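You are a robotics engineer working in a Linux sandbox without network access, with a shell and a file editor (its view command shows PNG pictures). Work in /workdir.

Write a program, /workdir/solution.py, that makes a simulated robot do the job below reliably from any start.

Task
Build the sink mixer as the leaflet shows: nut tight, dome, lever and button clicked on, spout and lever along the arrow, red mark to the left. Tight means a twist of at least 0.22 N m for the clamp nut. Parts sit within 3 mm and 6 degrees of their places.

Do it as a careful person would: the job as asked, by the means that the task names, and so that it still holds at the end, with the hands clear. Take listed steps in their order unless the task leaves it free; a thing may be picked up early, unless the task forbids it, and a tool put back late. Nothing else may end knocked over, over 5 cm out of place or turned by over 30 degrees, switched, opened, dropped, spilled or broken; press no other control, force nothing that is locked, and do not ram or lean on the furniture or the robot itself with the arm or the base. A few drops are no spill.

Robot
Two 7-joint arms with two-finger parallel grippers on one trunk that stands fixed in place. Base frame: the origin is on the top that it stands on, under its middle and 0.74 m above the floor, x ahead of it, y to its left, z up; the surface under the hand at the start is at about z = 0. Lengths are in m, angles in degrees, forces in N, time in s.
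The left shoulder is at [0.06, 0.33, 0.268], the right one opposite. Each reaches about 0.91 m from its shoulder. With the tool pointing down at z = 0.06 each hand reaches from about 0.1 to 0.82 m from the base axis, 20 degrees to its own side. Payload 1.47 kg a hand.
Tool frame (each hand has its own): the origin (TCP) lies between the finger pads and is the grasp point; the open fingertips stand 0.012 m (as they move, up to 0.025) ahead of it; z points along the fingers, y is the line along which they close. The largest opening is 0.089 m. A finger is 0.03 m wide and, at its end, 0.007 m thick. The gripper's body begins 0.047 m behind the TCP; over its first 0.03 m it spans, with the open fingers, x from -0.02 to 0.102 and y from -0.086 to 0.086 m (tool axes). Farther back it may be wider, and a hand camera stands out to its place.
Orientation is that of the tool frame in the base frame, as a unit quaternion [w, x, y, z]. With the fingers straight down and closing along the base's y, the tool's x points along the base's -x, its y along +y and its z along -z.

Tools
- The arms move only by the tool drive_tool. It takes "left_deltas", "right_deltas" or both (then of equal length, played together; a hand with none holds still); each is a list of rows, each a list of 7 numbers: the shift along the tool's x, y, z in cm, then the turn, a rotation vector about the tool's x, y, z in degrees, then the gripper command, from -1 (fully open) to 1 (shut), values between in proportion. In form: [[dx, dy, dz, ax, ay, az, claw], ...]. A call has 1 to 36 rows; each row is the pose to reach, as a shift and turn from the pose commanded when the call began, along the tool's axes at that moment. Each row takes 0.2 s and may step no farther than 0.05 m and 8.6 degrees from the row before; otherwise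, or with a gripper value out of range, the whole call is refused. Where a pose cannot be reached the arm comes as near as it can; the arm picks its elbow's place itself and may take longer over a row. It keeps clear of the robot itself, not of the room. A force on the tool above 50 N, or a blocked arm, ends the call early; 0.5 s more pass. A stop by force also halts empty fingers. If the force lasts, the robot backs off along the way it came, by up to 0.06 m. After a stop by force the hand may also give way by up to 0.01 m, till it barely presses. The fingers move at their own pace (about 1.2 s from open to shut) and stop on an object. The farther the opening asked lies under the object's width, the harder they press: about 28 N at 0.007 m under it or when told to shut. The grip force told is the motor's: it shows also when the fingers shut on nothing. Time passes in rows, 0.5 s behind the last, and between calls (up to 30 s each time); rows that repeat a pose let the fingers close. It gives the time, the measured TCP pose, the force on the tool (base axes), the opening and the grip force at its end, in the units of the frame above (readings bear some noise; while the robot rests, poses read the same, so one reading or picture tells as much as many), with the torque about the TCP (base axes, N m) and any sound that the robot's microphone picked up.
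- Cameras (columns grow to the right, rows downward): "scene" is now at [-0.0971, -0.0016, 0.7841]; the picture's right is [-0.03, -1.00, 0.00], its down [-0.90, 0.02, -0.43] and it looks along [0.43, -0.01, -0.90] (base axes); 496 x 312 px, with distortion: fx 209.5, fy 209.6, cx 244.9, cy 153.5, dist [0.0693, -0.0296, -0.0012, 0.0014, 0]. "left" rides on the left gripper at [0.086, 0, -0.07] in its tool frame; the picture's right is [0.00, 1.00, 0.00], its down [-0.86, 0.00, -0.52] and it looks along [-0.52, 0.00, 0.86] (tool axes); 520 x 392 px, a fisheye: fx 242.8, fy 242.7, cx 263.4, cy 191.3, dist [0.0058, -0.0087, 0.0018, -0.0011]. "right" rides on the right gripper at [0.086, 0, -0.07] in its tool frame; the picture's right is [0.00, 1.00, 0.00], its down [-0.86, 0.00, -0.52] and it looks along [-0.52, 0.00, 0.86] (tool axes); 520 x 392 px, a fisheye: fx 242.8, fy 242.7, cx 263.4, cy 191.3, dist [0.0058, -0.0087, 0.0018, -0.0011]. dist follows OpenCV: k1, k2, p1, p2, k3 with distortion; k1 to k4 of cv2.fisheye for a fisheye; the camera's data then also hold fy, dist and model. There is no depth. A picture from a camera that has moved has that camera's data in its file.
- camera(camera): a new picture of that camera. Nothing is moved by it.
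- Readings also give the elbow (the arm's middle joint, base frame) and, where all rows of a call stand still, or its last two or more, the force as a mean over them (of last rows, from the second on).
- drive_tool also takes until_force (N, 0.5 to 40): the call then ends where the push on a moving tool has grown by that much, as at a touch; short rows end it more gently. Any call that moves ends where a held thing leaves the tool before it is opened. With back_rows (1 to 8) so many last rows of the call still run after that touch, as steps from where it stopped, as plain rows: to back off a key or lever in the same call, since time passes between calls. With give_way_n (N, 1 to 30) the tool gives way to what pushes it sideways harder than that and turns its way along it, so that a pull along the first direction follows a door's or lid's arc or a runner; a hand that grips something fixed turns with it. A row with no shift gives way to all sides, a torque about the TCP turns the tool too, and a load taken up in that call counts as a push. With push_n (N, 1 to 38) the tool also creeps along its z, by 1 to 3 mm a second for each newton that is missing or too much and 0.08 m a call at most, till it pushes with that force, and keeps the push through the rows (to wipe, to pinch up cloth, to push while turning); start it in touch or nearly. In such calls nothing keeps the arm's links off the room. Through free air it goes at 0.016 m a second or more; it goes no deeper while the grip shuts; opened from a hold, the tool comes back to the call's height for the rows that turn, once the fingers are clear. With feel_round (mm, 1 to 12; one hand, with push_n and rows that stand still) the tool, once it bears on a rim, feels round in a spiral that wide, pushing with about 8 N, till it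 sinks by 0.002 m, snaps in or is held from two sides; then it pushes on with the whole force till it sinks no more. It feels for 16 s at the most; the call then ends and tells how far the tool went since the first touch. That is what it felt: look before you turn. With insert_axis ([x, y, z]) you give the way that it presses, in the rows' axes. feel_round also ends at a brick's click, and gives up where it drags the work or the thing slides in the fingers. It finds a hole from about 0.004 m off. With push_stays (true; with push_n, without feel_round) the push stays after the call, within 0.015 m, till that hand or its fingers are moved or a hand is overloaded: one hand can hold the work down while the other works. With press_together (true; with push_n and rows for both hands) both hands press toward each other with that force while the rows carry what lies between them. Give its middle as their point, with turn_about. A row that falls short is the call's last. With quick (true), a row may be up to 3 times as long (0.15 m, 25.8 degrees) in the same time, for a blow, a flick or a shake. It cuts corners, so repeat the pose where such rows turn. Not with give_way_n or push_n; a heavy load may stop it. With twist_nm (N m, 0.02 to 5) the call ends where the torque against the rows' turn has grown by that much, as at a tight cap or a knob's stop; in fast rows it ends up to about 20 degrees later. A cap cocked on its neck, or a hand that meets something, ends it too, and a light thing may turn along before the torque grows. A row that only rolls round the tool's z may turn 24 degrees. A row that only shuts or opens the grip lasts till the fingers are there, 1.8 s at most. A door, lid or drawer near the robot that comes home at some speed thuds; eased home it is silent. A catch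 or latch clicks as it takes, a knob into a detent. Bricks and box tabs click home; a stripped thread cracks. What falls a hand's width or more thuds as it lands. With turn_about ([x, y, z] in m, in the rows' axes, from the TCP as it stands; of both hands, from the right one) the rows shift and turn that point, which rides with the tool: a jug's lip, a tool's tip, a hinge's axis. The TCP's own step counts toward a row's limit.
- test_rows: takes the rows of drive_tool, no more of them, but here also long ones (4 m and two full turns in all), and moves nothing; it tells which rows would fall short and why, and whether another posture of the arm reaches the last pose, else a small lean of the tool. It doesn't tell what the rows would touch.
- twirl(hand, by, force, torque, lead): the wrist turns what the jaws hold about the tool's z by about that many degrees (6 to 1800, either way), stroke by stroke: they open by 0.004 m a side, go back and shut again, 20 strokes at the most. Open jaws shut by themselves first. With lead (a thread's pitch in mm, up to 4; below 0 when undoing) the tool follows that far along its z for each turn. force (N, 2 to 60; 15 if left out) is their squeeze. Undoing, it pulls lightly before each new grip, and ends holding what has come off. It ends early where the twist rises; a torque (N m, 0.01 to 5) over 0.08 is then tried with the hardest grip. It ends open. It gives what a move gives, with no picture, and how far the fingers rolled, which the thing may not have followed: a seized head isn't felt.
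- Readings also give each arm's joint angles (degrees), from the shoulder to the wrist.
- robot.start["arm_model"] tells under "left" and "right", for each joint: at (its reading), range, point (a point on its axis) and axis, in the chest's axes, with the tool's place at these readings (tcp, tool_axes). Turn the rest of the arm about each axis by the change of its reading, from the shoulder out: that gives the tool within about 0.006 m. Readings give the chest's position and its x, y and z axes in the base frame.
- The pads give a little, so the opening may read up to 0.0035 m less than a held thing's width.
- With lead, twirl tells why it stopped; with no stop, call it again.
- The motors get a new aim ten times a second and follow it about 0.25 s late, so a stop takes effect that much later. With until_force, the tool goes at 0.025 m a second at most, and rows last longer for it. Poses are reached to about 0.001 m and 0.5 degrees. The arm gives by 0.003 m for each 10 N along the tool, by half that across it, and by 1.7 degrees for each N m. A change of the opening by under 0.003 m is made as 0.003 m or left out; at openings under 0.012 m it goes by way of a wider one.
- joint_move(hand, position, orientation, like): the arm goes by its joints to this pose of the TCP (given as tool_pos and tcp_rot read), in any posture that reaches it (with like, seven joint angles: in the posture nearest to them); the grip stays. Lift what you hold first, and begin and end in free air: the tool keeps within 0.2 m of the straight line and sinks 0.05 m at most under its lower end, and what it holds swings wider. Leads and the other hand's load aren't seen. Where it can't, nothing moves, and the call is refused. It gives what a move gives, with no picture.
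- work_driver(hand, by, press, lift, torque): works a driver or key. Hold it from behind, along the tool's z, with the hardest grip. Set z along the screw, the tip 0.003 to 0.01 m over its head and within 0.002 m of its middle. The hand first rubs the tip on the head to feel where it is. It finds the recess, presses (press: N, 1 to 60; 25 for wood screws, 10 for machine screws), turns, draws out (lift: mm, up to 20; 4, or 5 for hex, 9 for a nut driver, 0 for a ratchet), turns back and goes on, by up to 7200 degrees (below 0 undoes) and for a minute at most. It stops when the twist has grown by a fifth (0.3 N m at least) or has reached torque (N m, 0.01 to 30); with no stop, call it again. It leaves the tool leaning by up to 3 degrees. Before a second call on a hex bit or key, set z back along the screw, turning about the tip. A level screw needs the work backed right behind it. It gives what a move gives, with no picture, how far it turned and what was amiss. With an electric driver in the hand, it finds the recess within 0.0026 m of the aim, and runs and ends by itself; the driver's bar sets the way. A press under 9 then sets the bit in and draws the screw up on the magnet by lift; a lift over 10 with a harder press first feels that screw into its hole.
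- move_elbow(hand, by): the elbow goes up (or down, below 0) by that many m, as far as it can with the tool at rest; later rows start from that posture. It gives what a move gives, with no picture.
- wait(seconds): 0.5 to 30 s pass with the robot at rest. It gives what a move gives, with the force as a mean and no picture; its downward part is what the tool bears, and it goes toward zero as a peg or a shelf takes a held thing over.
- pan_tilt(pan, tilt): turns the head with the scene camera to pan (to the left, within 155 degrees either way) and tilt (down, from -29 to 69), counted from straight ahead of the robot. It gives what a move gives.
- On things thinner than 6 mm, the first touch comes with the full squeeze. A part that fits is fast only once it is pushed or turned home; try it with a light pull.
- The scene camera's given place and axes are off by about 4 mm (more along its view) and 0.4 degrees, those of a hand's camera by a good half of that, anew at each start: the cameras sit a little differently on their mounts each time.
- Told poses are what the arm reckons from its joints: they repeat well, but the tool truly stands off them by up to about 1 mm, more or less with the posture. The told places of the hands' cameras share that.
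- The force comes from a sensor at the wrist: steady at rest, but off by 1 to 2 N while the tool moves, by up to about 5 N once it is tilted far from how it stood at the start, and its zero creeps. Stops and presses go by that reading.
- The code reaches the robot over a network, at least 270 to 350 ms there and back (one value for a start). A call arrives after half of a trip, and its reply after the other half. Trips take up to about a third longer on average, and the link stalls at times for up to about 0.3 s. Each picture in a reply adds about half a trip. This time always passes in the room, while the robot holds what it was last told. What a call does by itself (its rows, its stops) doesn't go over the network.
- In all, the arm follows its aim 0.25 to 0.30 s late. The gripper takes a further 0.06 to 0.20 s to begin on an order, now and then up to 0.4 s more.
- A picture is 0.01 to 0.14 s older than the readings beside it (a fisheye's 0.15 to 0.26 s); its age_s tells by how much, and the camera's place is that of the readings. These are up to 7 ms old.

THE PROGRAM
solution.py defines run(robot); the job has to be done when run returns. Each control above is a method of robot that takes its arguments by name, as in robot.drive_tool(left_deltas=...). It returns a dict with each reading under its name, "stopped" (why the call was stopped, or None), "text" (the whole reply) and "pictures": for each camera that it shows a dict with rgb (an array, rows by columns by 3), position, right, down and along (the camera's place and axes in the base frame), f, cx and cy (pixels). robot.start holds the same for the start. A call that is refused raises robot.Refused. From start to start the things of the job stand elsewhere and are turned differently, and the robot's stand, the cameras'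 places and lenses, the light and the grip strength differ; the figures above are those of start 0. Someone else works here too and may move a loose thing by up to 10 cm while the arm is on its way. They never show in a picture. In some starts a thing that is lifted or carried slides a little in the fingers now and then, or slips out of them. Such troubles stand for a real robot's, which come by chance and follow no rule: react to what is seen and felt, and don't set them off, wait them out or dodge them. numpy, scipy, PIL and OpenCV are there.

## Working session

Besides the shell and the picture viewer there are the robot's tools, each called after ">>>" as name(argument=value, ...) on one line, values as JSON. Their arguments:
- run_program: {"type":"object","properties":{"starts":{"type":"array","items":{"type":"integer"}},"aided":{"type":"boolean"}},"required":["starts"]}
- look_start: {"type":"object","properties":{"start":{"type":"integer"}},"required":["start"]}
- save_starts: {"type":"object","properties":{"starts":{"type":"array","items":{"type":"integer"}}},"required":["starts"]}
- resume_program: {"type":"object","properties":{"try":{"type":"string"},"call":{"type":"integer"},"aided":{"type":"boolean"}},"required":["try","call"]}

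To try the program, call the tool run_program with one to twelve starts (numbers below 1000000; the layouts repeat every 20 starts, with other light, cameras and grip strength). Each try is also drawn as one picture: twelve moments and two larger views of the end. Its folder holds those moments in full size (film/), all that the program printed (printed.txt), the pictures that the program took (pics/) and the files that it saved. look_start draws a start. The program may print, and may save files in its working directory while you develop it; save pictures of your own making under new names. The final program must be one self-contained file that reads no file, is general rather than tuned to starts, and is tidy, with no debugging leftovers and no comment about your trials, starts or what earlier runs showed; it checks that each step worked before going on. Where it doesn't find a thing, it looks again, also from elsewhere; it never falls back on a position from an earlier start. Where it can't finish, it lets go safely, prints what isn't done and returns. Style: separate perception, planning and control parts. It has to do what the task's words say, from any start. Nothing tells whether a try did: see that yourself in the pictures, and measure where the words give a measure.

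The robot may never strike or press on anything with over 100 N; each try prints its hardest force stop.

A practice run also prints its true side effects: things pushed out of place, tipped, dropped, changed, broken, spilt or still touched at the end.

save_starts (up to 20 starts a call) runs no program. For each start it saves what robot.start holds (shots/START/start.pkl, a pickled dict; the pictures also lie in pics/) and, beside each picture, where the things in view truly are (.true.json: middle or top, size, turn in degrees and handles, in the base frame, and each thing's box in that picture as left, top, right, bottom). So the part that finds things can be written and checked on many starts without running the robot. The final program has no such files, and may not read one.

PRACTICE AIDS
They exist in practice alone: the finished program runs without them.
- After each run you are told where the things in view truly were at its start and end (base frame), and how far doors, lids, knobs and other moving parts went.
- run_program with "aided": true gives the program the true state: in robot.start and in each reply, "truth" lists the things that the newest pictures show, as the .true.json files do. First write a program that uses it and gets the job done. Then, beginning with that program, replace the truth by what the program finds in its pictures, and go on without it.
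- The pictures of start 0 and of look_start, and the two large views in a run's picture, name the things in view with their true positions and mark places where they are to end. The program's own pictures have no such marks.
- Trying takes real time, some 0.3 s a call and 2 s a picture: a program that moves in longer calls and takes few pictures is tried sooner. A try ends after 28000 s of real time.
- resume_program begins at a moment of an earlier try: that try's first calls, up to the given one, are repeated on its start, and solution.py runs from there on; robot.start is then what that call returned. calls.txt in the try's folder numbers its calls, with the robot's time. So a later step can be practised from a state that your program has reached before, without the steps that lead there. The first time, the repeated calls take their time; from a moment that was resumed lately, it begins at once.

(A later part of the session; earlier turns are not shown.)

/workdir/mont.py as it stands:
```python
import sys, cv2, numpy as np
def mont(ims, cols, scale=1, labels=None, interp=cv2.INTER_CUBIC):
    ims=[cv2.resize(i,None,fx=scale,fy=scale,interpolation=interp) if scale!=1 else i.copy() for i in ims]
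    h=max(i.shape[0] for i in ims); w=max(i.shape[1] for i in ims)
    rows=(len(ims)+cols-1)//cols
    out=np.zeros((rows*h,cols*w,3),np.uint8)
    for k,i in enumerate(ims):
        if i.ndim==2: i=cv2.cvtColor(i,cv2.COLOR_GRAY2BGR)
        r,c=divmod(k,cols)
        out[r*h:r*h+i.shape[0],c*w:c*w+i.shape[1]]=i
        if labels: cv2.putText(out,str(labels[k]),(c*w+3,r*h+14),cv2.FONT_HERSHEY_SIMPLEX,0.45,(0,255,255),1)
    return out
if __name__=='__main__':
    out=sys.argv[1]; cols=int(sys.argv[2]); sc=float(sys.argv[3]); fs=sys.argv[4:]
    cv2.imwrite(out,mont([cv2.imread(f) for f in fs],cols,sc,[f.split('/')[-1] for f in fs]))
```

View /workdir/v/m.png

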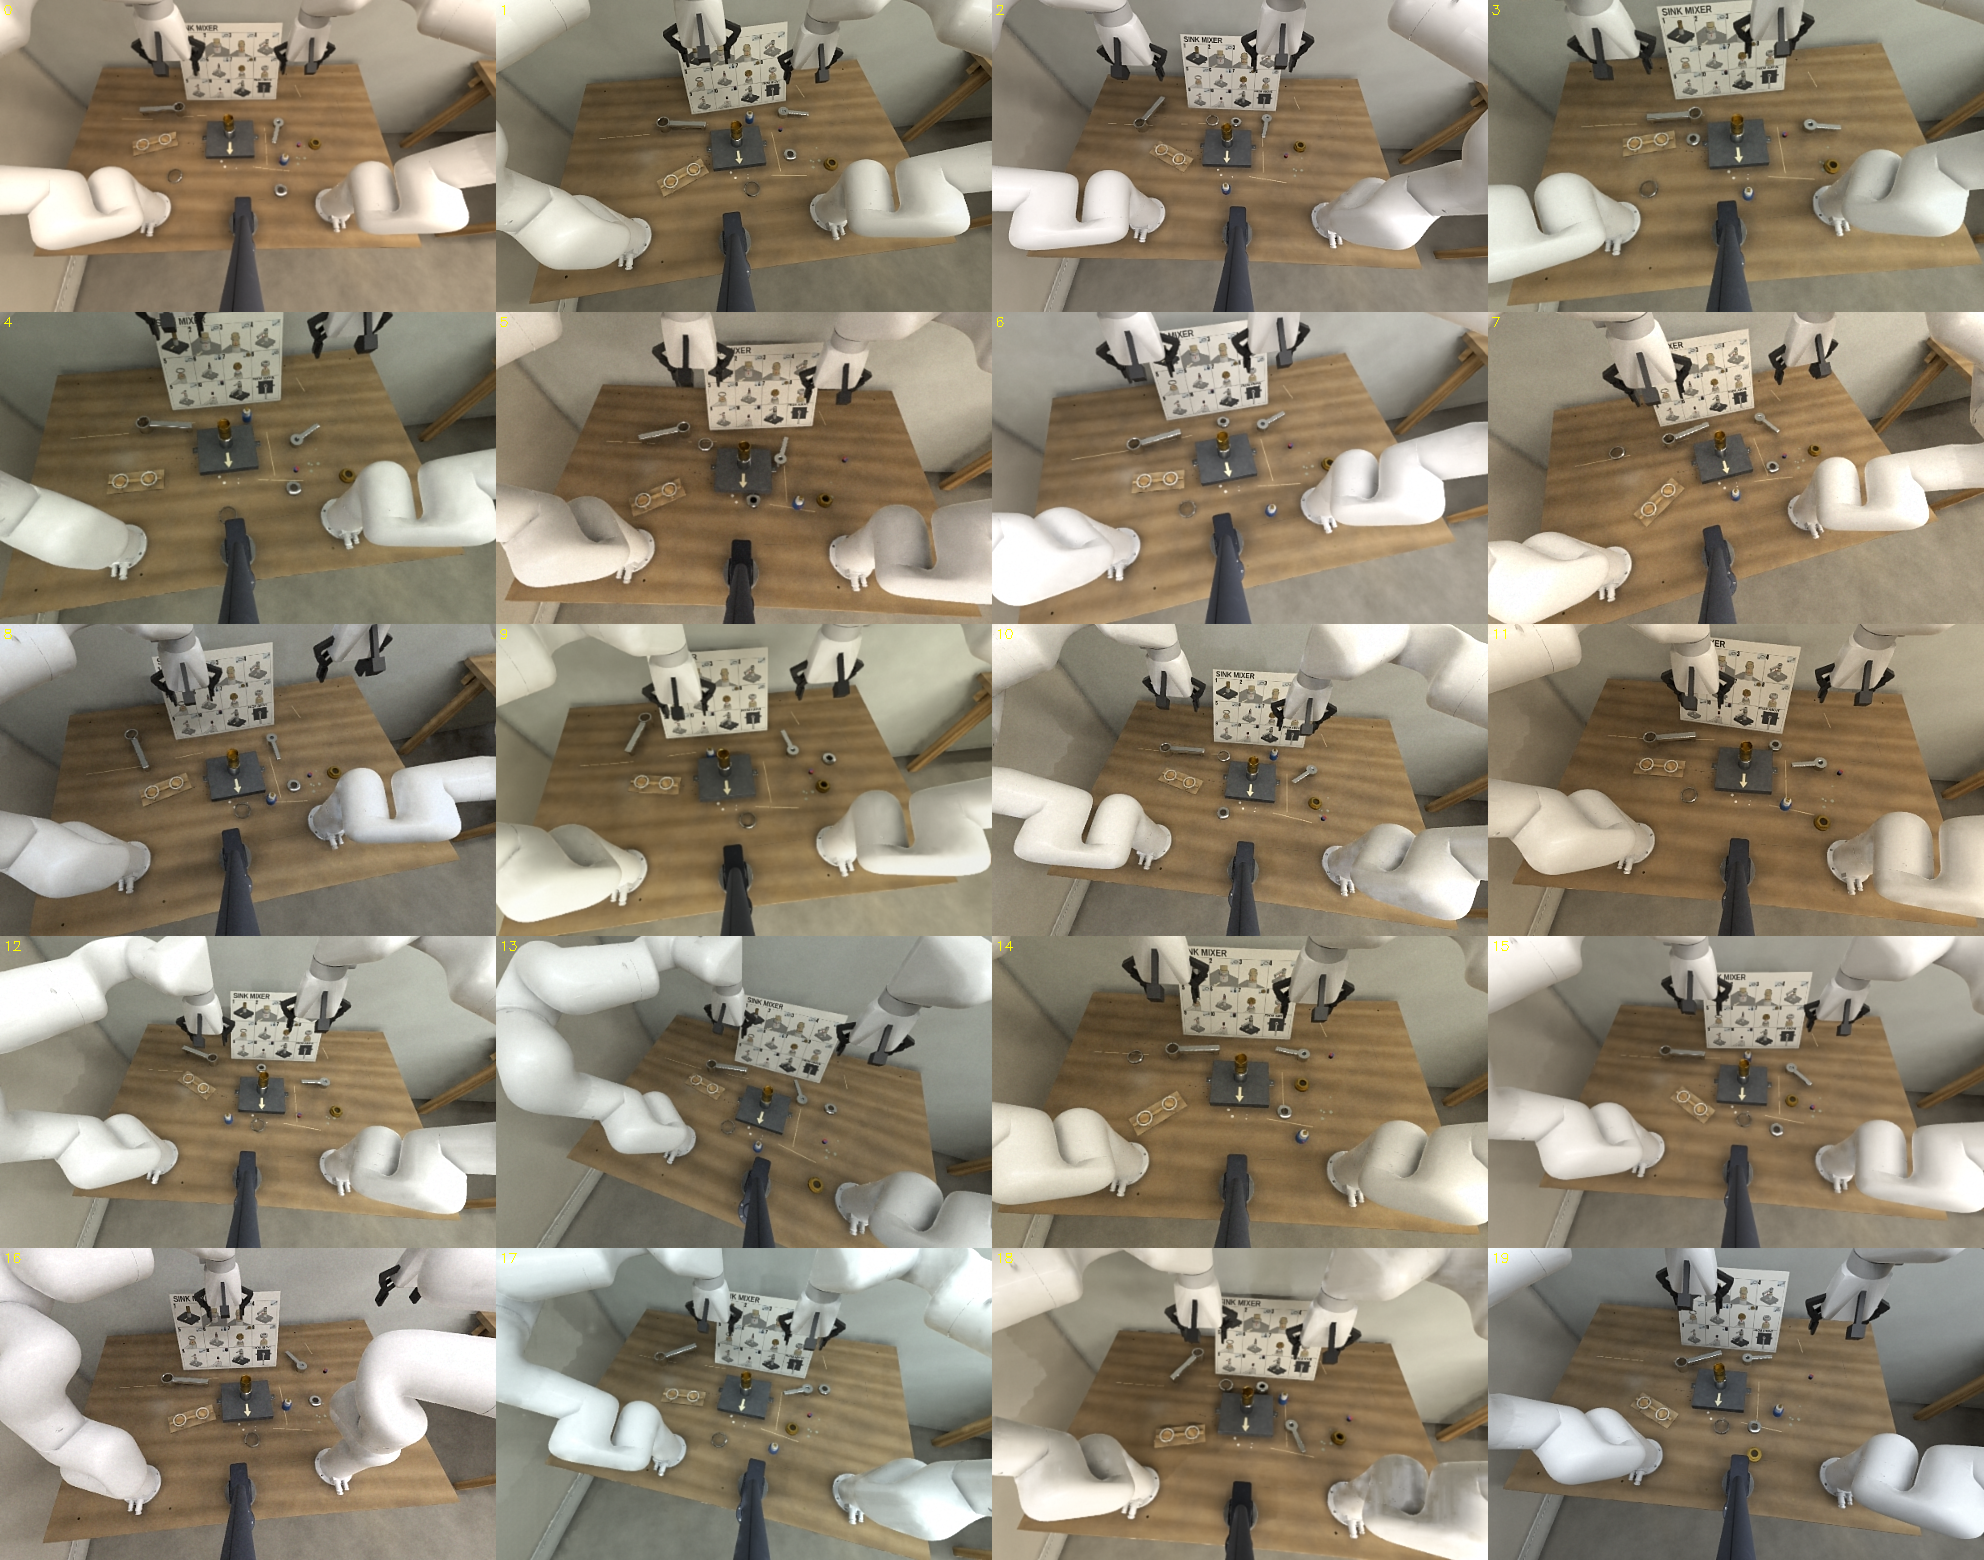

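```bash
cd /workdir; cat > xlib.py <<'E'
import numpy as np, pickle, os
from scipy.spatial.transform import Rotation as Rot
def q2R(q): return Rot.from_quat([q[1],q[2],q[3],q[0]]).as_matrix()
def R2q(R):
    x,y,z,w=Rot.from_matrix(R).as_quat(); return [float(w),float(x),float(y),float(z)]
DOWN=np.diag([-1.,1,-1])
def Rz(d): return Rot.from_euler('z',d,degrees=True).as_matrix()
def Ry(d): return Rot.from_euler('y',d,degrees=True).as_matrix()
def Rx(d): return Rot.from_euler('x',d,degrees=True).as_matrix()
def down(yaw=0,pitch=0): return Rz(yaw)@Ry(-pitch)@DOWN   # pitch>0: fingers lean toward +x(yawed)
CAM=np.array([0.086,0,-0.07]); ALONG=np.array([-0.5175,0,0.8557])
def claw(w): return float(np.clip(1-2*w/0.0887,-1,1))
class X:
    def __init__(s,robot):
        s.r=robot; s.last=dict(robot.start); s.g={'left':-1.,'right':-1.}; s.log=[]
    def upd(s,r):
        s.last.update({k:v for k,v in r.items()}); return r
    def pose(s,h): return np.array(s.last[h+'_tool_pos'],float), q2R(s.last[h+'_tcp_rot'])
    def rows(s,h,p,R,g=None,step=0.04,astep=8,n=None):
        p0,R0=s.pose(h)
        if R is None: R=R0
        d=R0.T@(np.array(p)-p0); rv=Rot.from_matrix(R0.T@R).as_rotvec(degrees=True)
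        n=n or max(1,int(np.ceil(max(np.linalg.norm(d)/step,np.linalg.norm(rv)/astep))))
        if g is not None: s.g[h]=g
        return [[*map(float,d*100*k/n),*map(float,rv*k/n),s.g[h]] for k in range(1,n+1)]
    def move(s,h,p,R=None,g=None,step=0.04,astep=8,n=None,hold=0,**kw):
        for _ in range(5):
            rows=s.rows(h,p,R,g,step,astep,n)
            more=len(rows)>36
            rows=(rows+[rows[-1]]*hold)[:36]
            r=s.upd(s.r.drive_tool(**{h+'_deltas':rows},**kw))
            if r['stopped'] or not more: break
        if r['stopped']: print('stopped',r['stopped'])
        return r
    def grip(s,h,w=None,g=None):
        s.g[h]=claw(w) if g is None else g
        r=s.upd(s.r.drive_tool(**{h+'_deltas':[[0,0,0,0,0,0,s.g[h]]]}))
        return r
    def jm(s,h,p,R,**kw):
        return s.upd(s.r.joint_move(hand=h,position=[float(v) for v in p],orientation=R2q(R),**kw))
    def shot(s,c,name):
        r=s.upd(s.r.camera(camera=c))
        d=dict(r['pictures'][c]); d['read']={k:v for k,v in r.items() if k!='pictures'}
        pickle.dump(d,open(name+'.pkl','wb')); return d
    def look(s,h,target,dist,R,name=None,**kw):
        p=np.array(target)-R@(CAM+ALONG*dist)
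        s.move(h,p,R,**kw)
        if name: return s.shot(h,name)
    def show(s,h,tag=''):
        l=s.last
        print(tag,'t',l['clock'],h,l[h+'_tool_pos'],l[h+'_tcp_rot'],'F',l[h+'_wrist_force'],'M',l[h+'_moment'],'w',l[h+'_width'],l[h+'_grip_force'],'q',l[h+'_joint angles'])
E
cat > solution.py <<'E'
import sys; sys.path.insert(0,'/workdir')
from xlib import *
def run(robot):
    x=X(robot)
    print(os.getcwd())
    print([a for a in dir(robot) if not a.startswith('_')])
    r=x.move('right',[0.40,-0.35,0.3],down(0))
    print(r['text']); print(r.keys(), r['pictures'].keys())
    R=down(0,25)
    k=0
    for (xx,z) in [(0.70,0.20),(0.64,0.11)]:
        for y in [0.17,0.045,-0.08]:
            x.look('left',[xx,y,z],0.19,R,f'leaf{k}'); x.show('left'); k+=1
    print(x.last['text'])
    x.move('left',[0.40,0.05,0.25],down(0))
    x.shot('left','body0')
    x.shot('scene','scene0')
E
```

```text
(no output)
```

>>> run_program(starts=[0], aided=true)

```text
start 0: the program ran to its end; ended at 21 s after 16 calls; force stops 0; side effects: none; picture: runs/002_start0/film.png
truly, at the start (base frame, m): base ring middle [0.189, 0.269, 0.005], turned 114.0 degrees; slip ring middle [0.324, 0.41, 0.021], turned -75.0 degrees; swivel spout middle [0.495, 0.35, 0.021], turned -177.0 degrees; slip ring middle [0.347, 0.323, 0.021], turned -75.0 degrees; tap cartridge middle [0.241, -0.167, 0.033], turned -170.0 degrees; clamp nut middle [0.318, -0.307, 0.011], turned -8.0 degrees; dome cover middle [0.119, -0.143, 0.008], turned -8.0 degrees; tap lever middle [0.379, -0.15, 0.014], turned -106.0 degrees; index button middle [0.314, -0.24, 0.008], turned 18.0 degrees; mixer leaflet middle [0.662, 0.045, 0.133], turned -91.0 degrees; ring rest middle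 [0.335, 0.367, 0.012], turned -75.0 degrees
truly, at the end (base frame, m): base ring middle [0.189, 0.269, 0.005], turned 114.0 degrees; slip ring middle [0.324, 0.41, 0.021], turned -75.0 degrees; swivel spout middle [0.495, 0.35, 0.021], turned -177.0 degrees; slip ring middle [0.347, 0.323, 0.021], turned -75.0 degrees; tap cartridge middle [0.241, -0.167, 0.033], turned -170.0 degrees; clamp nut middle [0.318, -0.307, 0.011], turned -8.0 degrees; dome cover middle [0.119, -0.143, 0.008], turned -8.0 degrees; tap lever middle [0.379, -0.15, 0.014], turned -106.0 degrees; index button middle [0.314, -0.24, 0.008], turned 18.0 degrees; mixer leaflet middle [0.662, 0.045, 0.133], turned -91.0 degrees; ring rest middle [0.335, 0.367, 0.012], turned -75.0 degrees
/workdir/runs/002_start0
['Refused', 'start']
clock: 2.5
left_tool_pos: [0.354, 0.1674, 0.3804]
left_tcp_rot: [0.0, 0.0, 1.0, 0.001]
left_wrist_force: [0.0, 0.0, 0.0]
left_moment: [-0.01, 0.0, 0.0]
left_width: 0.0887
left_grip_force: 0.1
left_joint angles: [60.7, -29.4, -22.6, 116.7, -10.9, 90.8, -139.3]
left_elbow: [0.028, 0.4281, 0.547]
right_tool_pos: [0.4008, -0.3487, 0.3006]
right_tcp_rot: [0.0, 0.0, 1.0, -0.001]
right_wrist_force: [0.0, 0.0, -0.1]
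right_moment: [0.0, 0.0, -0.01]
right_width: 0.0887
right_grip_force: 0.1
right_joint angles: [66.2, -48.2, -48.0, 128.2, -33.7, 88.9, -149.6]
right_elbow: [0.0168, -0.5242, 0.49]
right joints allow a turn about the tool's z of: [360.0, -70.0]
chest position: [-0.0001, -0.0002, 0.2679]
chest axes: [[1.0, 0.0, 0.0], [0.0, 1.0, 0.0], [0.0, 0.0, 1.0]]
head pan, tilt: [-1.5, 64.2]
dict_keys(['stopped', 'text', 'clock', 'left_tool_pos', 'left_tcp_rot', 'left_wrist_force', 'left_moment', 'left_width', 'left_grip_force', 'left_joint angles', 'left_elbow', 'right_tool_pos', 'right_tcp_rot', 'right_wrist_force', 'right_moment', 'right_width', 'right_grip_force', 'right_joint angles', 'right_elbow', "right joints allow a turn about the tool's z of", 'chest position', 'chest axes', 'head pan, tilt', 'truth', 'pictures']) dict_keys([])
 t 5.4 left [0.65, 0.1702, 0.279] [0.216, 0.001, 0.976, 0.001] F [-0.4, 0.7, 0.3] M [-0.08, -0.06, -0.05] w 0.0887 0.1 q [51.8, 11.4, -37.3, 106.0, 0.0, 40.8, -163.5]
 t 7.7 left [0.6494, 0.0446, 0.2799] [0.218, 0.0, 0.976, 0.001] F [0.0, 0.6, 0.6] M [-0.07, 0.03, -0.05] w 0.0887 0.1 q [57.9, 22.1, -34.5, 92.4, 1.0, 46.6, -152.6]
 t 10.0 left [0.6495, -0.0802, 0.2786] [0.215, -0.002, 0.977, -0.003] F [-0.1, 0.5, -0.2] M [-0.06, -0.03, -0.04] w 0.0887 0.1 q [58.2, 38.4, -30.5, 67.3, 4.9, 57.7, -145.0]
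 t 13.0 left [0.5906, 0.1701, 0.1893] [0.216, 0.0, 0.976, 0.0] F [-0.4, 0.3, 0.4] M [-0.04, -0.03, -0.03] w 0.0887 0.0 q [57.3, 6.7, -39.6, 126.7, -8.5, 24.6, -154.2]
 t 15.2 left [0.5895, 0.0451, 0.1885] [0.216, -0.001, 0.976, 0.001] F [-0.6, 0.2, -0.2] M [-0.01, -0.09, -0.02] w 0.0887 0.0 q [65.8, 17.7, -36.9, 113.9, -5.3, 30.6, -143.7]
 t 17.5 left [0.5893, -0.0798, 0.1878] [0.216, 0.0, 0.976, 0.002] F [-0.6, 0.3, 0.1] M [-0.03, -0.08, -0.03] w 0.0887 0.0 q [68.5, 32.2, -33.0, 92.9, 0.2, 40.4, -137.5]
taken
```

```bash
cd /workdir; ls runs/002_start0 runs/002_start0/pics; cat runs/002_start0/calls.txt; python3 - <<'E'
import pickle,cv2
from mont import mont
ims=[pickle.load(open(f'runs/002_start0/leaf{k}.pkl','rb'))['rgb'][::-1,::-1,::-1] for k in range(6)]
cv2.imwrite('v/m.png',mont(ims,3,1.3))
d=pickle.load(open(f'runs/002_start0/body0.pkl','rb'))
print(d['read']['truth'])
E
```

```text
runs/002_start0:
body0.pkl
calls.txt
film
film.png
leaf0.pkl
leaf1.pkl
leaf2.pkl
leaf3.pkl
leaf4.pkl
leaf5.pkl
pics
printed.txt
scene0.pkl
solution.py

runs/002_start0/pics:
000_left.json
000_left.png
000_right.json
000_right.png
000_scene.json
000_scene.png
004_left.json
004_left.png
006_left.json
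006_left.png
008_left.json
008_left.png
011_left.json
011_left.png
013_left.json
013_left.png
015_left.json
015_left.png
018_left.json
018_left.png
019_scene.json
019_scene.png
1 2.5 s drive_tool
2 5.4 s drive_tool
3 5.8 s camera
4 7.7 s drive_tool
5 8.0 s camera
6 10.0 s drive_tool
7 10.3 s camera
8 13.0 s drive_tool
9 13.4 s camera
10 15.2 s drive_tool
11 15.6 s camera
12 17.5 s drive_tool
13 17.8 s camera
14 20.1 s drive_tool
15 20.5 s camera
16 21.0 s camera
[{'name': 'base ring', 'centre': [0.189, 0.269, 0.005], 'size': [0.058, 0.058, 0.01], 'yaw': 114.0, 'tilt': 0, 'foot_top_z': [0.0, 0.01]}, {'name': 'slip ring', 'centre': [0.324, 0.41, 0.021], 'size': [0.05, 0.05, 0.005], 'yaw': -75.0, 'tilt': 0, 'foot_top_z': [0.018, 0.023]}, {'name': 'swivel spout', 'centre': [0.495, 0.35, 0.021], 'size': [0.05, 0.197, 0.042], 'yaw': -177.0, 'tilt': 0, 'foot_top_z': [0.0, 0.042]}, {'name': 'slip ring', 'centre': [0.347, 0.323, 0.021], 'size': [0.05, 0.05, 0.005], 'yaw': -75.0, 'tilt': 0, 'foot_top_z': [0.018, 0.023]}, {'name': 'tap cartridge', 'centre': [0.241, -0.167, 0.033], 'size': [0.035, 0.038, 0.066], 'yaw': -170.0, 'tilt': 0, 'foot_top_z': [0.0, 0.066]}, {'name': 'clamp nut', 'centre': [0.318, -0.307, 0.011], 'size': [0.05, 0.05, 0.022], 'yaw': -8.0, 'tilt': 0, 'foot_top_z': [0.0, 0.022]}, {'name': 'dome cover', 'centre': [0.119, -0.143, 0.008], 'size': [0.05, 0.05, 0.016], 'yaw': -8.0, 'tilt': 0, 'foot_top_z': [0.0, 0.017]}, {'name': 'tap lever', 'centre': [0.379, -0.15, 0.014], 'size': [0.044, 0.127, 0.027], 'yaw': -106.0, 'tilt': 0, 'foot_top_z': [0.0, 0.027]}, {'name': 'index button', 'centre': [0.314, -0.24, 0.008], 'size': [0.016, 0.016, 0.016], 'yaw': 18.0, 'tilt': 0, 'foot_top_z': [0.0, 0.016]}, {'name': 'mixer leaflet', 'centre': [0.662, 0.045, 0.133], 'size': [0.42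, 0.193, 0.265], 'yaw': -91.0, 'tilt': 0, 'foot_top_z': [0.0, 0.265]}, {'name': 'ring rest', 'centre': [0.335, 0.367, 0.012], 'size': [0.18, 0.07, 0.024], 'yaw': -75.0, 'tilt': 0, 'foot_top_z': [0.0, 0.024]}]
```

View /workdir/v/m.png

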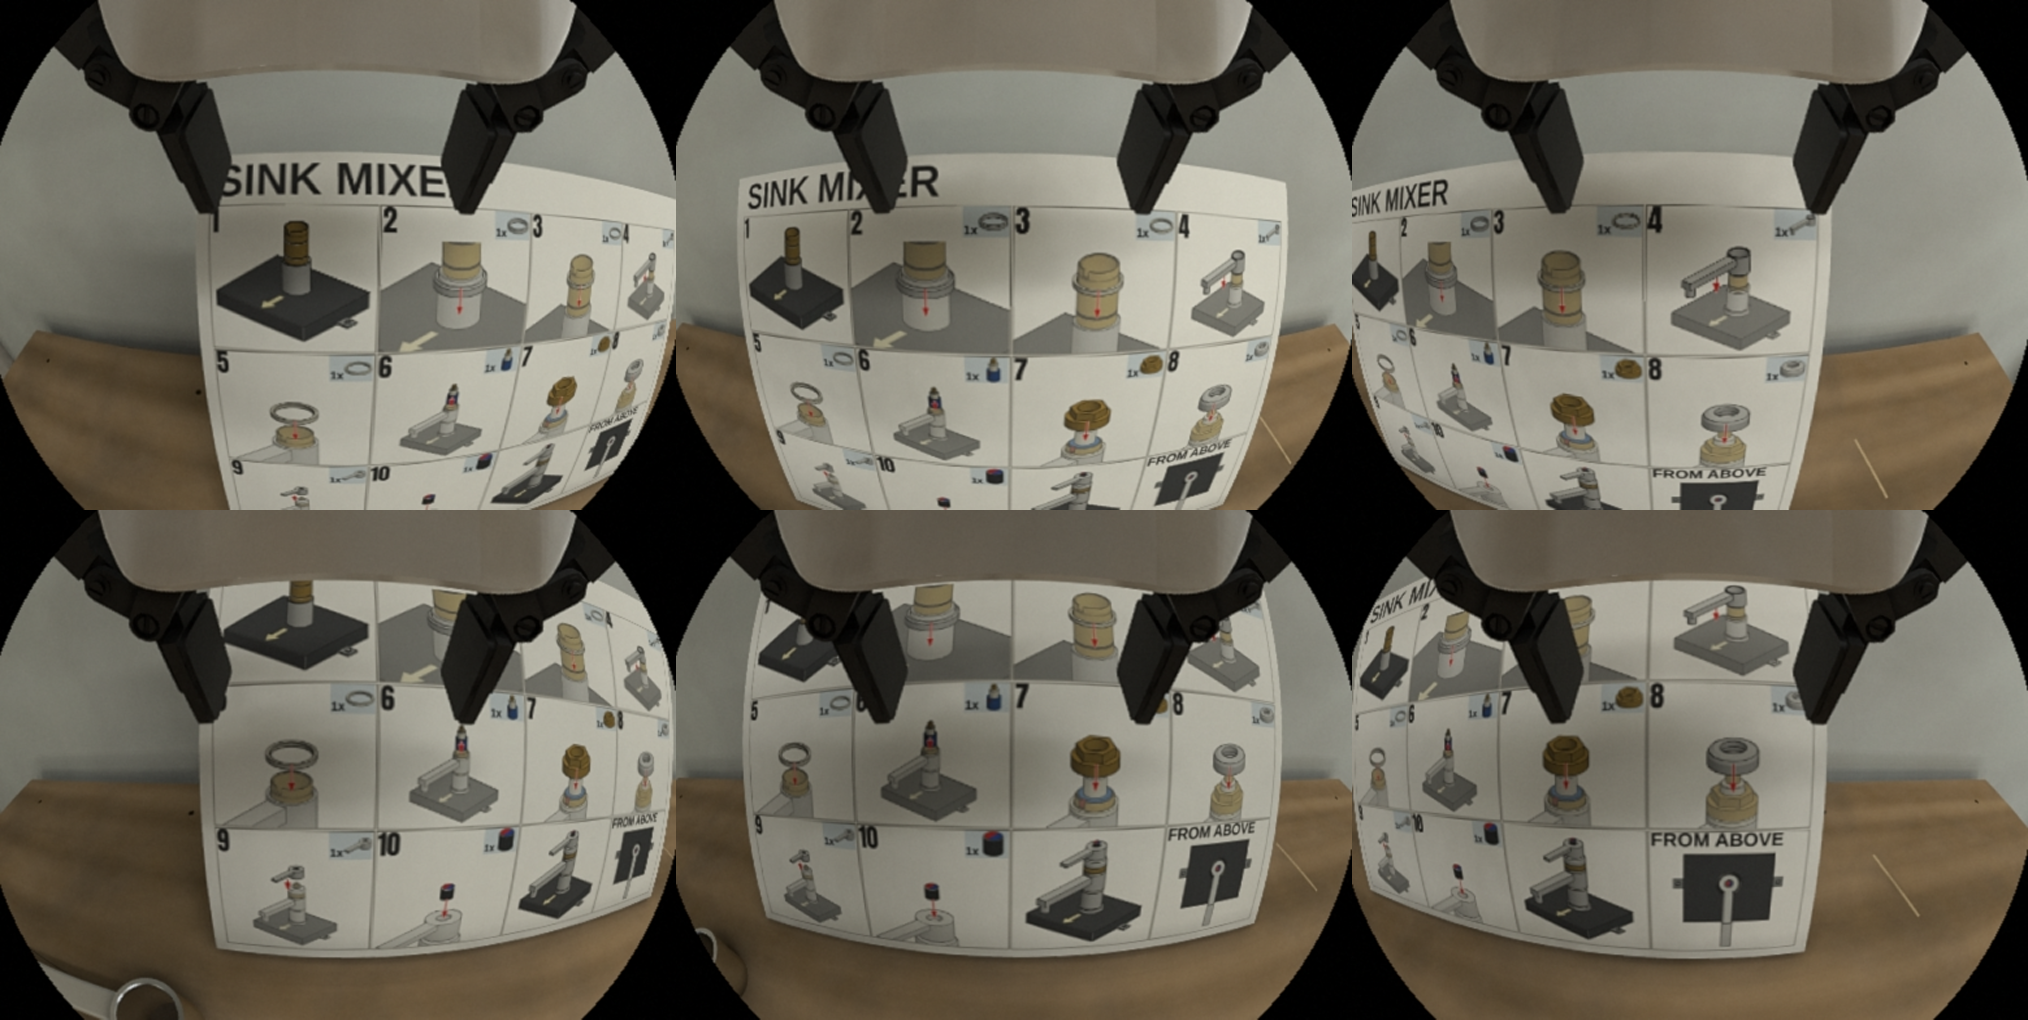

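View /workdir/runs/002_start0/film.png

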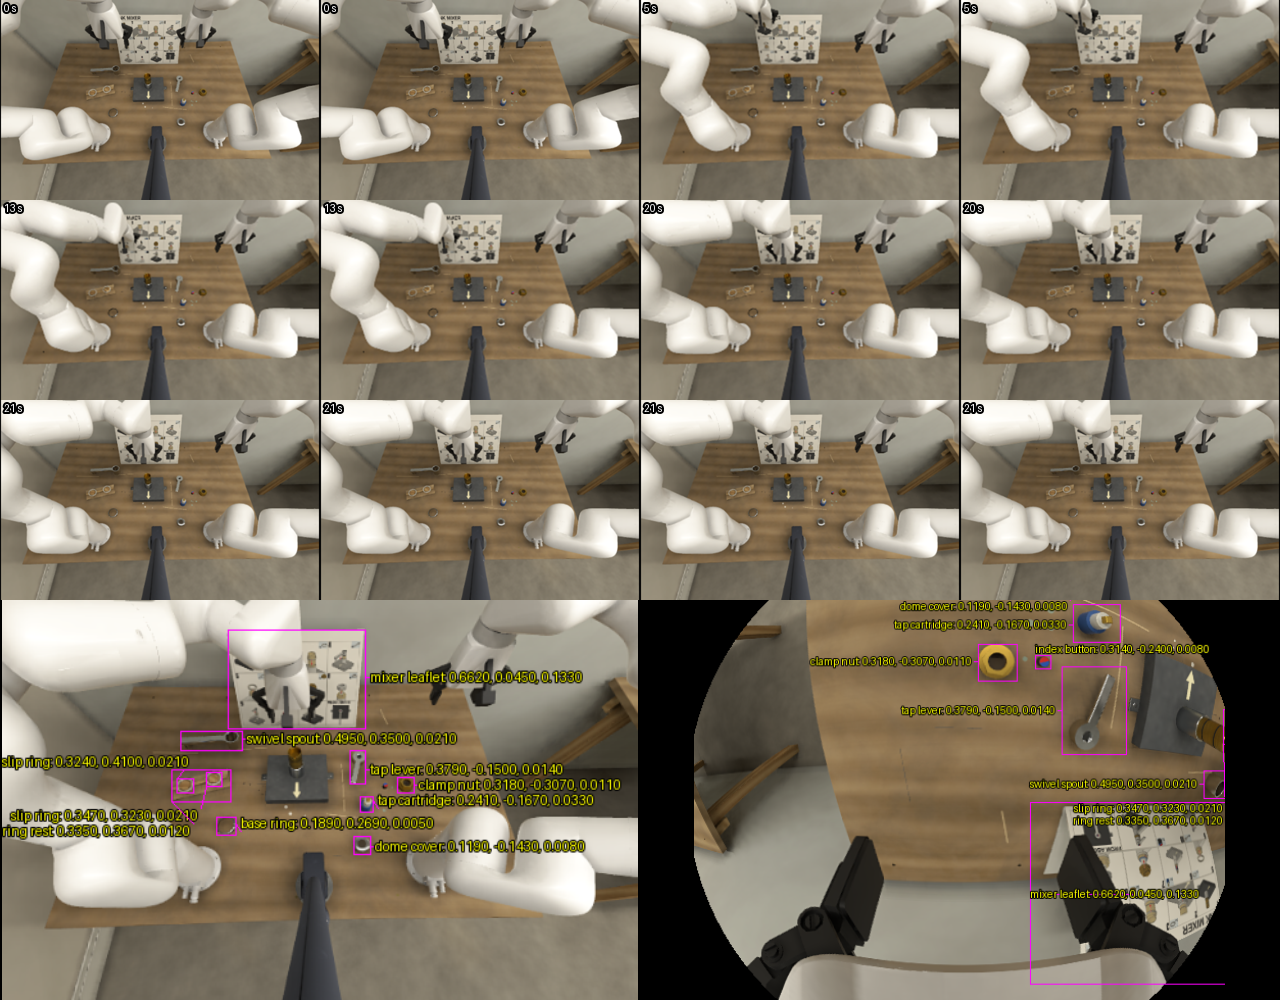

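```bash
cd /workdir; cat > cam.py <<'E'
import numpy as np, cv2, pickle
def load(f): return pickle.load(open(f,'rb'))
def project(c,P):
    P=np.asarray(P,float); d=P-np.array(c['position'])
    x=d@np.array(c['right']); y=d@np.array(c['down']); z=d@np.array(c['along']); k=c['dist']
    if c['model']=='fisheye':
        r=np.hypot(x,y)+1e-12; t=np.arctan2(r,z); t2=t*t
        s=t*(1+t2*(k[0]+t2*(k[1]+t2*(k[2]+t2*k[3]))))/r
        u,v=x*s,y*s
    else:
        a,b=x/z,y/z; r2=a*a+b*b; s=1+r2*(k[0]+r2*(k[1]+r2*k[4]))
        u=a*s+2*k[2]*a*b+k[3]*(r2+2*a*a); v=b*s+k[2]*(r2+2*b*b)+2*k[3]*a*b
    return np.stack([c['f']*u+c['cx'],c['fy']*v+c['cy']],-1)
def ray(c,uv):
    uv=np.asarray(uv,float); u=(uv[...,0]-c['cx'])/c['f']; v=(uv[...,1]-c['cy'])/c['fy']; k=c['dist']
    if c['model']=='fisheye':
        td=np.hypot(u,v)+1e-12; t=td.copy()
        for _ in range(6):
            t2=t*t; t=td/(1+t2*(k[0]+t2*(k[1]+t2*(k[2]+t2*k[3]))))
        x,y,z=np.sin(t)*u/td,np.sin(t)*v/td,np.cos(t)
    else:
        a,b=u.copy(),v.copy()
        for _ in range(10):
            r2=a*a+b*b; s=1+r2*(k[0]+r2*(k[1]+r2*k[4]))
            a=(u-2*k[2]*a*b-k[3]*(r2+2*a*a))/s; b=(v-k[2]*(r2+2*b*b)-2*k[3]*a*b)/s
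        n=np.sqrt(a*a+b*b+1); x,y,z=a/n,b/n,1/n
    return x[...,None]*np.array(c['right'])+y[...,None]*np.array(c['down'])+z[...,None]*np.array(c['along'])
def plane(c,o,ex,ey,w,h,res,interp=cv2.INTER_CUBIC):
    "image of plane centred at o; ex right, ey down"
    gx=(np.arange(int(w/res))-int(w/res)/2+.5)*res; gy=(np.arange(int(h/res))-int(h/res)/2+.5)*res
    P=np.array(o)+gx[None,:,None]*np.array(ex)+gy[:,None,None]*np.array(ey)
    uv=project(c,P).astype(np.float32)
    return cv2.remap(np.ascontiguousarray(c['rgb'][:,:,::-1]),uv[...,0],uv[...,1],interp)
def top(c,o,w,res): return plane(c,o,[0,-1,0],[-1,0,0],w,w,res)
def facing(c,o,w,res,h=None):
    d=np.array(o)-np.array(c['position']); d/=np.linalg.norm(d)
    ex=np.cross(d,[0,0,1]); ex/=np.linalg.norm(ex); ey=np.cross(d,ex)
    return plane(c,o,ex,ey,w,h or w,res)
def gain(im,g=1.5): return np.clip(im.astype(float)*g,0,255).astype(np.uint8)
E
cat > solution.py <<'E'
import sys; sys.path.insert(0,'/workdir')
from xlib import *
def run(robot):
    x=X(robot)
    r=x.move('right',[0.35,-0.45,0.3],down(0))
    R=down(0,25)
    k=0
    n=np.array([-0.81,0,0.59])
    for (xx,z) in [(0.715,0.205),(0.662,0.133),(0.605,0.055)]:
        for y in [0.20,0.097,-0.007,-0.11]:
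            p=np.array([xx,y,z])-R@(CAM+ALONG*0.135)
            x.move('left',p,R,until_force=5) if k%4==0 else x.move('left',p,R)
            x.shot('left',f'leaf{k}'); x.show('left'); k+=1
        x.move('left',p+n*0.05,R)
    x.move('left',[0.45,0.05,0.28],down(0))
    x.look('left',[0.36,0.05,0.13],0.16,down(0),'body0')
    x.look('left',[0.36,0.05,0.13],0.16,down(0,-31),'body1'); x.show('left')
    x.look('left',[0.36,0.05,0.10],0.22,down(-60,10),'body2'); x.show('left')
    x.look('left',[0.36,0.05,0.10],0.2,down(-90,40),'body3'); x.show('left')
E
```

```text
(no output)
```

>>> run_program(starts=[0])

```text
start 0: the program ran to its end; ended at 86 s after 37 calls; force stops 0; side effects: none; picture: runs/003_start0/film.png
truly, at the start (base frame, m): base ring middle [0.189, 0.269, 0.005], turned 114.0 degrees; slip ring middle [0.324, 0.41, 0.021], turned -75.0 degrees; swivel spout middle [0.495, 0.35, 0.021], turned -177.0 degrees; slip ring middle [0.347, 0.323, 0.021], turned -75.0 degrees; tap cartridge middle [0.241, -0.167, 0.033], turned -170.0 degrees; clamp nut middle [0.318, -0.307, 0.011], turned -8.0 degrees; dome cover middle [0.119, -0.143, 0.008], turned -8.0 degrees; tap lever middle [0.379, -0.15, 0.014], turned -106.0 degrees; index button middle [0.314, -0.24, 0.008], turned 18.0 degrees; mixer leaflet middle [0.662, 0.045, 0.133], turned -91.0 degrees; ring rest middle [0.335, 0.367, 0.012], turned -75.0 degrees
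truly, at the end (base frame, m): base ring middle [0.189, 0.269, 0.005], turned 114.0 degrees; slip ring middle [0.324, 0.41, 0.021], turned -75.0 degrees; swivel spout middle [0.495, 0.35, 0.021], turned -177.0 degrees; slip ring middle [0.347, 0.323, 0.021], turned -75.0 degrees; tap cartridge middle [0.241, -0.167, 0.033], turned -170.0 degrees; clamp nut middle [0.318, -0.307, 0.011], turned -8.0 degrees; dome cover middle [0.119, -0.143, 0.008], turned -8.0 degrees; tap lever middle [0.379, -0.15, 0.014], turned -106.0 degrees; index button middle [0.314, -0.24, 0.008], turned 18.0 degrees; ring rest middle [0.335, 0.367, 0.012], turned -75.0 degrees; mixer leaflet middle [0.694, 0.034, 0.133], turned -93.0 degrees
5, 0.2581] [0.212, 0.002, 0.977, 0.0] F [0.0, 0.5, 0.4] M [-0.05, 0.02, -0.03] w 0.0887 0.1 q [45.6, 22.0, -37.9, 97.4, 12.4, 41.2, -175.2]
 t 21.8 left [0.7109, 0.0983, 0.2528] [0.213, 0.0, 0.977, 0.0] F [-1.0, 0.3, 0.5] M [-0.09, -0.04, -0.08] w 0.0887 0.0 q [49.5, 31.2, -36.0, 85.3, 12.7, 45.7, -165.8]
 t 24.1 left [0.7097, -0.0071, 0.2528] [0.216, 0.0, 0.976, 0.0] F [0.0, 0.4, 0.5] M [-0.05, 0.02, -0.03] w 0.0887 0.0 q [51.0, 41.2, -32.5, 68.3, 10.9, 53.1, -155.2]
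 t 27.2 left [0.7104, -0.0998, 0.2525] [0.217, 0.0, 0.976, -0.002] F [-0.6, -0.1, 0.9] M [-0.02, -0.03, -0.02] w 0.0887 0.1 q [42.9, 64.7, -26.3, 22.7, 9.9, 73.6, -145.4]
 t 43.3 left [0.656, 0.2002, 0.1824] [0.217, 0.0, 0.976, 0.003] F [-0.1, 0.4, 0.2] M [-0.04, 0.0, -0.03] w 0.0887 0.1 q [36.7, 16.6, -24.5, 114.9, 0.7, 25.7, -165.9]
 t 45.3 left [0.658, 0.0977, 0.1809] [0.216, -0.001, 0.976, 0.003] F [-0.3, 0.4, 0.4] M [-0.02, -0.03, -0.03] w 0.0887 0.0 q [46.0, 23.3, -25.2, 105.7, -1.5, 30.1, -154.1]
 t 47.4 left [0.6569, -0.007, 0.1815] [0.217, 0.0, 0.976, -0.002] F [0.1, 0.7, 0.6] M [-0.09, 0.03, -0.05] w 0.0887 0.0 q [52.5, 32.6, -24.9, 91.6, -0.2, 37.0, -146.2]
 t 49.4 left [0.6574, -0.1105, 0.1822] [0.215, -0.001, 0.977, 0.001] F [0.0, 0.5, 0.1] M [-0.06, -0.01, -0.04] w 0.0887 0.1 q [53.8, 46.4, -21.7, 67.4, -0.9, 49.1, -138.3]
 t 65.4 left [0.6014, 0.1987, 0.1027] [0.217, 0.0, 0.976, -0.001] F [-0.3, 0.5, 0.2] M [-0.06, -0.03, -0.04] w 0.0887 0.1 q [39.5, 17.3, -24.7, 130.1, 0.0, 9.9, -162.8]
 t 67.4 left [0.6001, 0.0983, 0.1036] [0.217, 0.0, 0.976, 0.0] F [-0.3, 0.5, 0.7] M [-0.04, 0.01, -0.03] w 0.0887 0.1 q [51.2, 22.8, -27.1, 121.7, -5.3, 15.3, -147.1]
 t 69.6 left [0.6, -0.0079, 0.1025] [0.216, 0.002, 0.976, 0.0] F [-0.1, 0.2, 0.5] M [-0.02, 0.02, -0.01] w 0.0887 0.0 q [58.9, 31.8, -26.6, 107.6, -3.6, 23.3, -138.9]
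 t 71.6 left [0.601, -0.11, 0.103] [0.216, 0.0, 0.976, 0.0] F [0.0, 0.7, -0.2] M [-0.1, -0.01, -0.07] w 0.0887 0.1 q [62.0, 43.2, -24.8, 87.6, -1.7, 34.2, -132.6]
 t 79.6 left [0.3971, 0.05, 0.1854] [-0.268, 0.001, 0.963, -0.001] F [-0.3, -0.1, 0.5] M [0.02, -0.08, 0.0] w 0.0887 0.0 q [57.2, 19.9, -30.1, 101.2, 23.1, 90.8, -159.7]
 t 82.8 left [0.336, 0.0915, 0.2122] [0.075, 0.5, 0.862, -0.042] F [0.1, -0.1, 0.6] M [0.04, 0.03, 0.01] w 0.0887 0.0 q [90.4, -38.9, -46.4, 146.0, -30.7, 56.4, -175.6]
 t 85.4 left [0.351, 0.1133, 0.184] [0.182, 0.609, 0.753, -0.168] F [-0.7, 0.0, 0.3] M [0.03, -0.09, 0.05] w 0.0887 0.1 q [114.0, -115.8, -64.9, 151.8, -81.3, 95.7, -175.4]
```

```bash
cd /workdir; python3 - <<'E'
from cam import *
from mont import mont
cs=[load(f'runs/003_start0/leaf{k}.pkl') for k in range(12)]
ims=[gain(cv2.resize(c['rgb'][::-1,::-1,::-1][80:340,126:386],None,fx=1.9,fy=1.9,interpolation=cv2.INTER_CUBIC),1.5) for c in cs]
cv2.imwrite('v/m.png',mont(ims,4,1))
cs=[load(f'runs/003_start0/body{k}.pkl') for k in range(4)]
cv2.imwrite('v/m2.png',mont([gain(c['rgb'][::-1,::-1,::-1],1.3) for c in cs],2,1.8))
E
```

```text
(no output)
```

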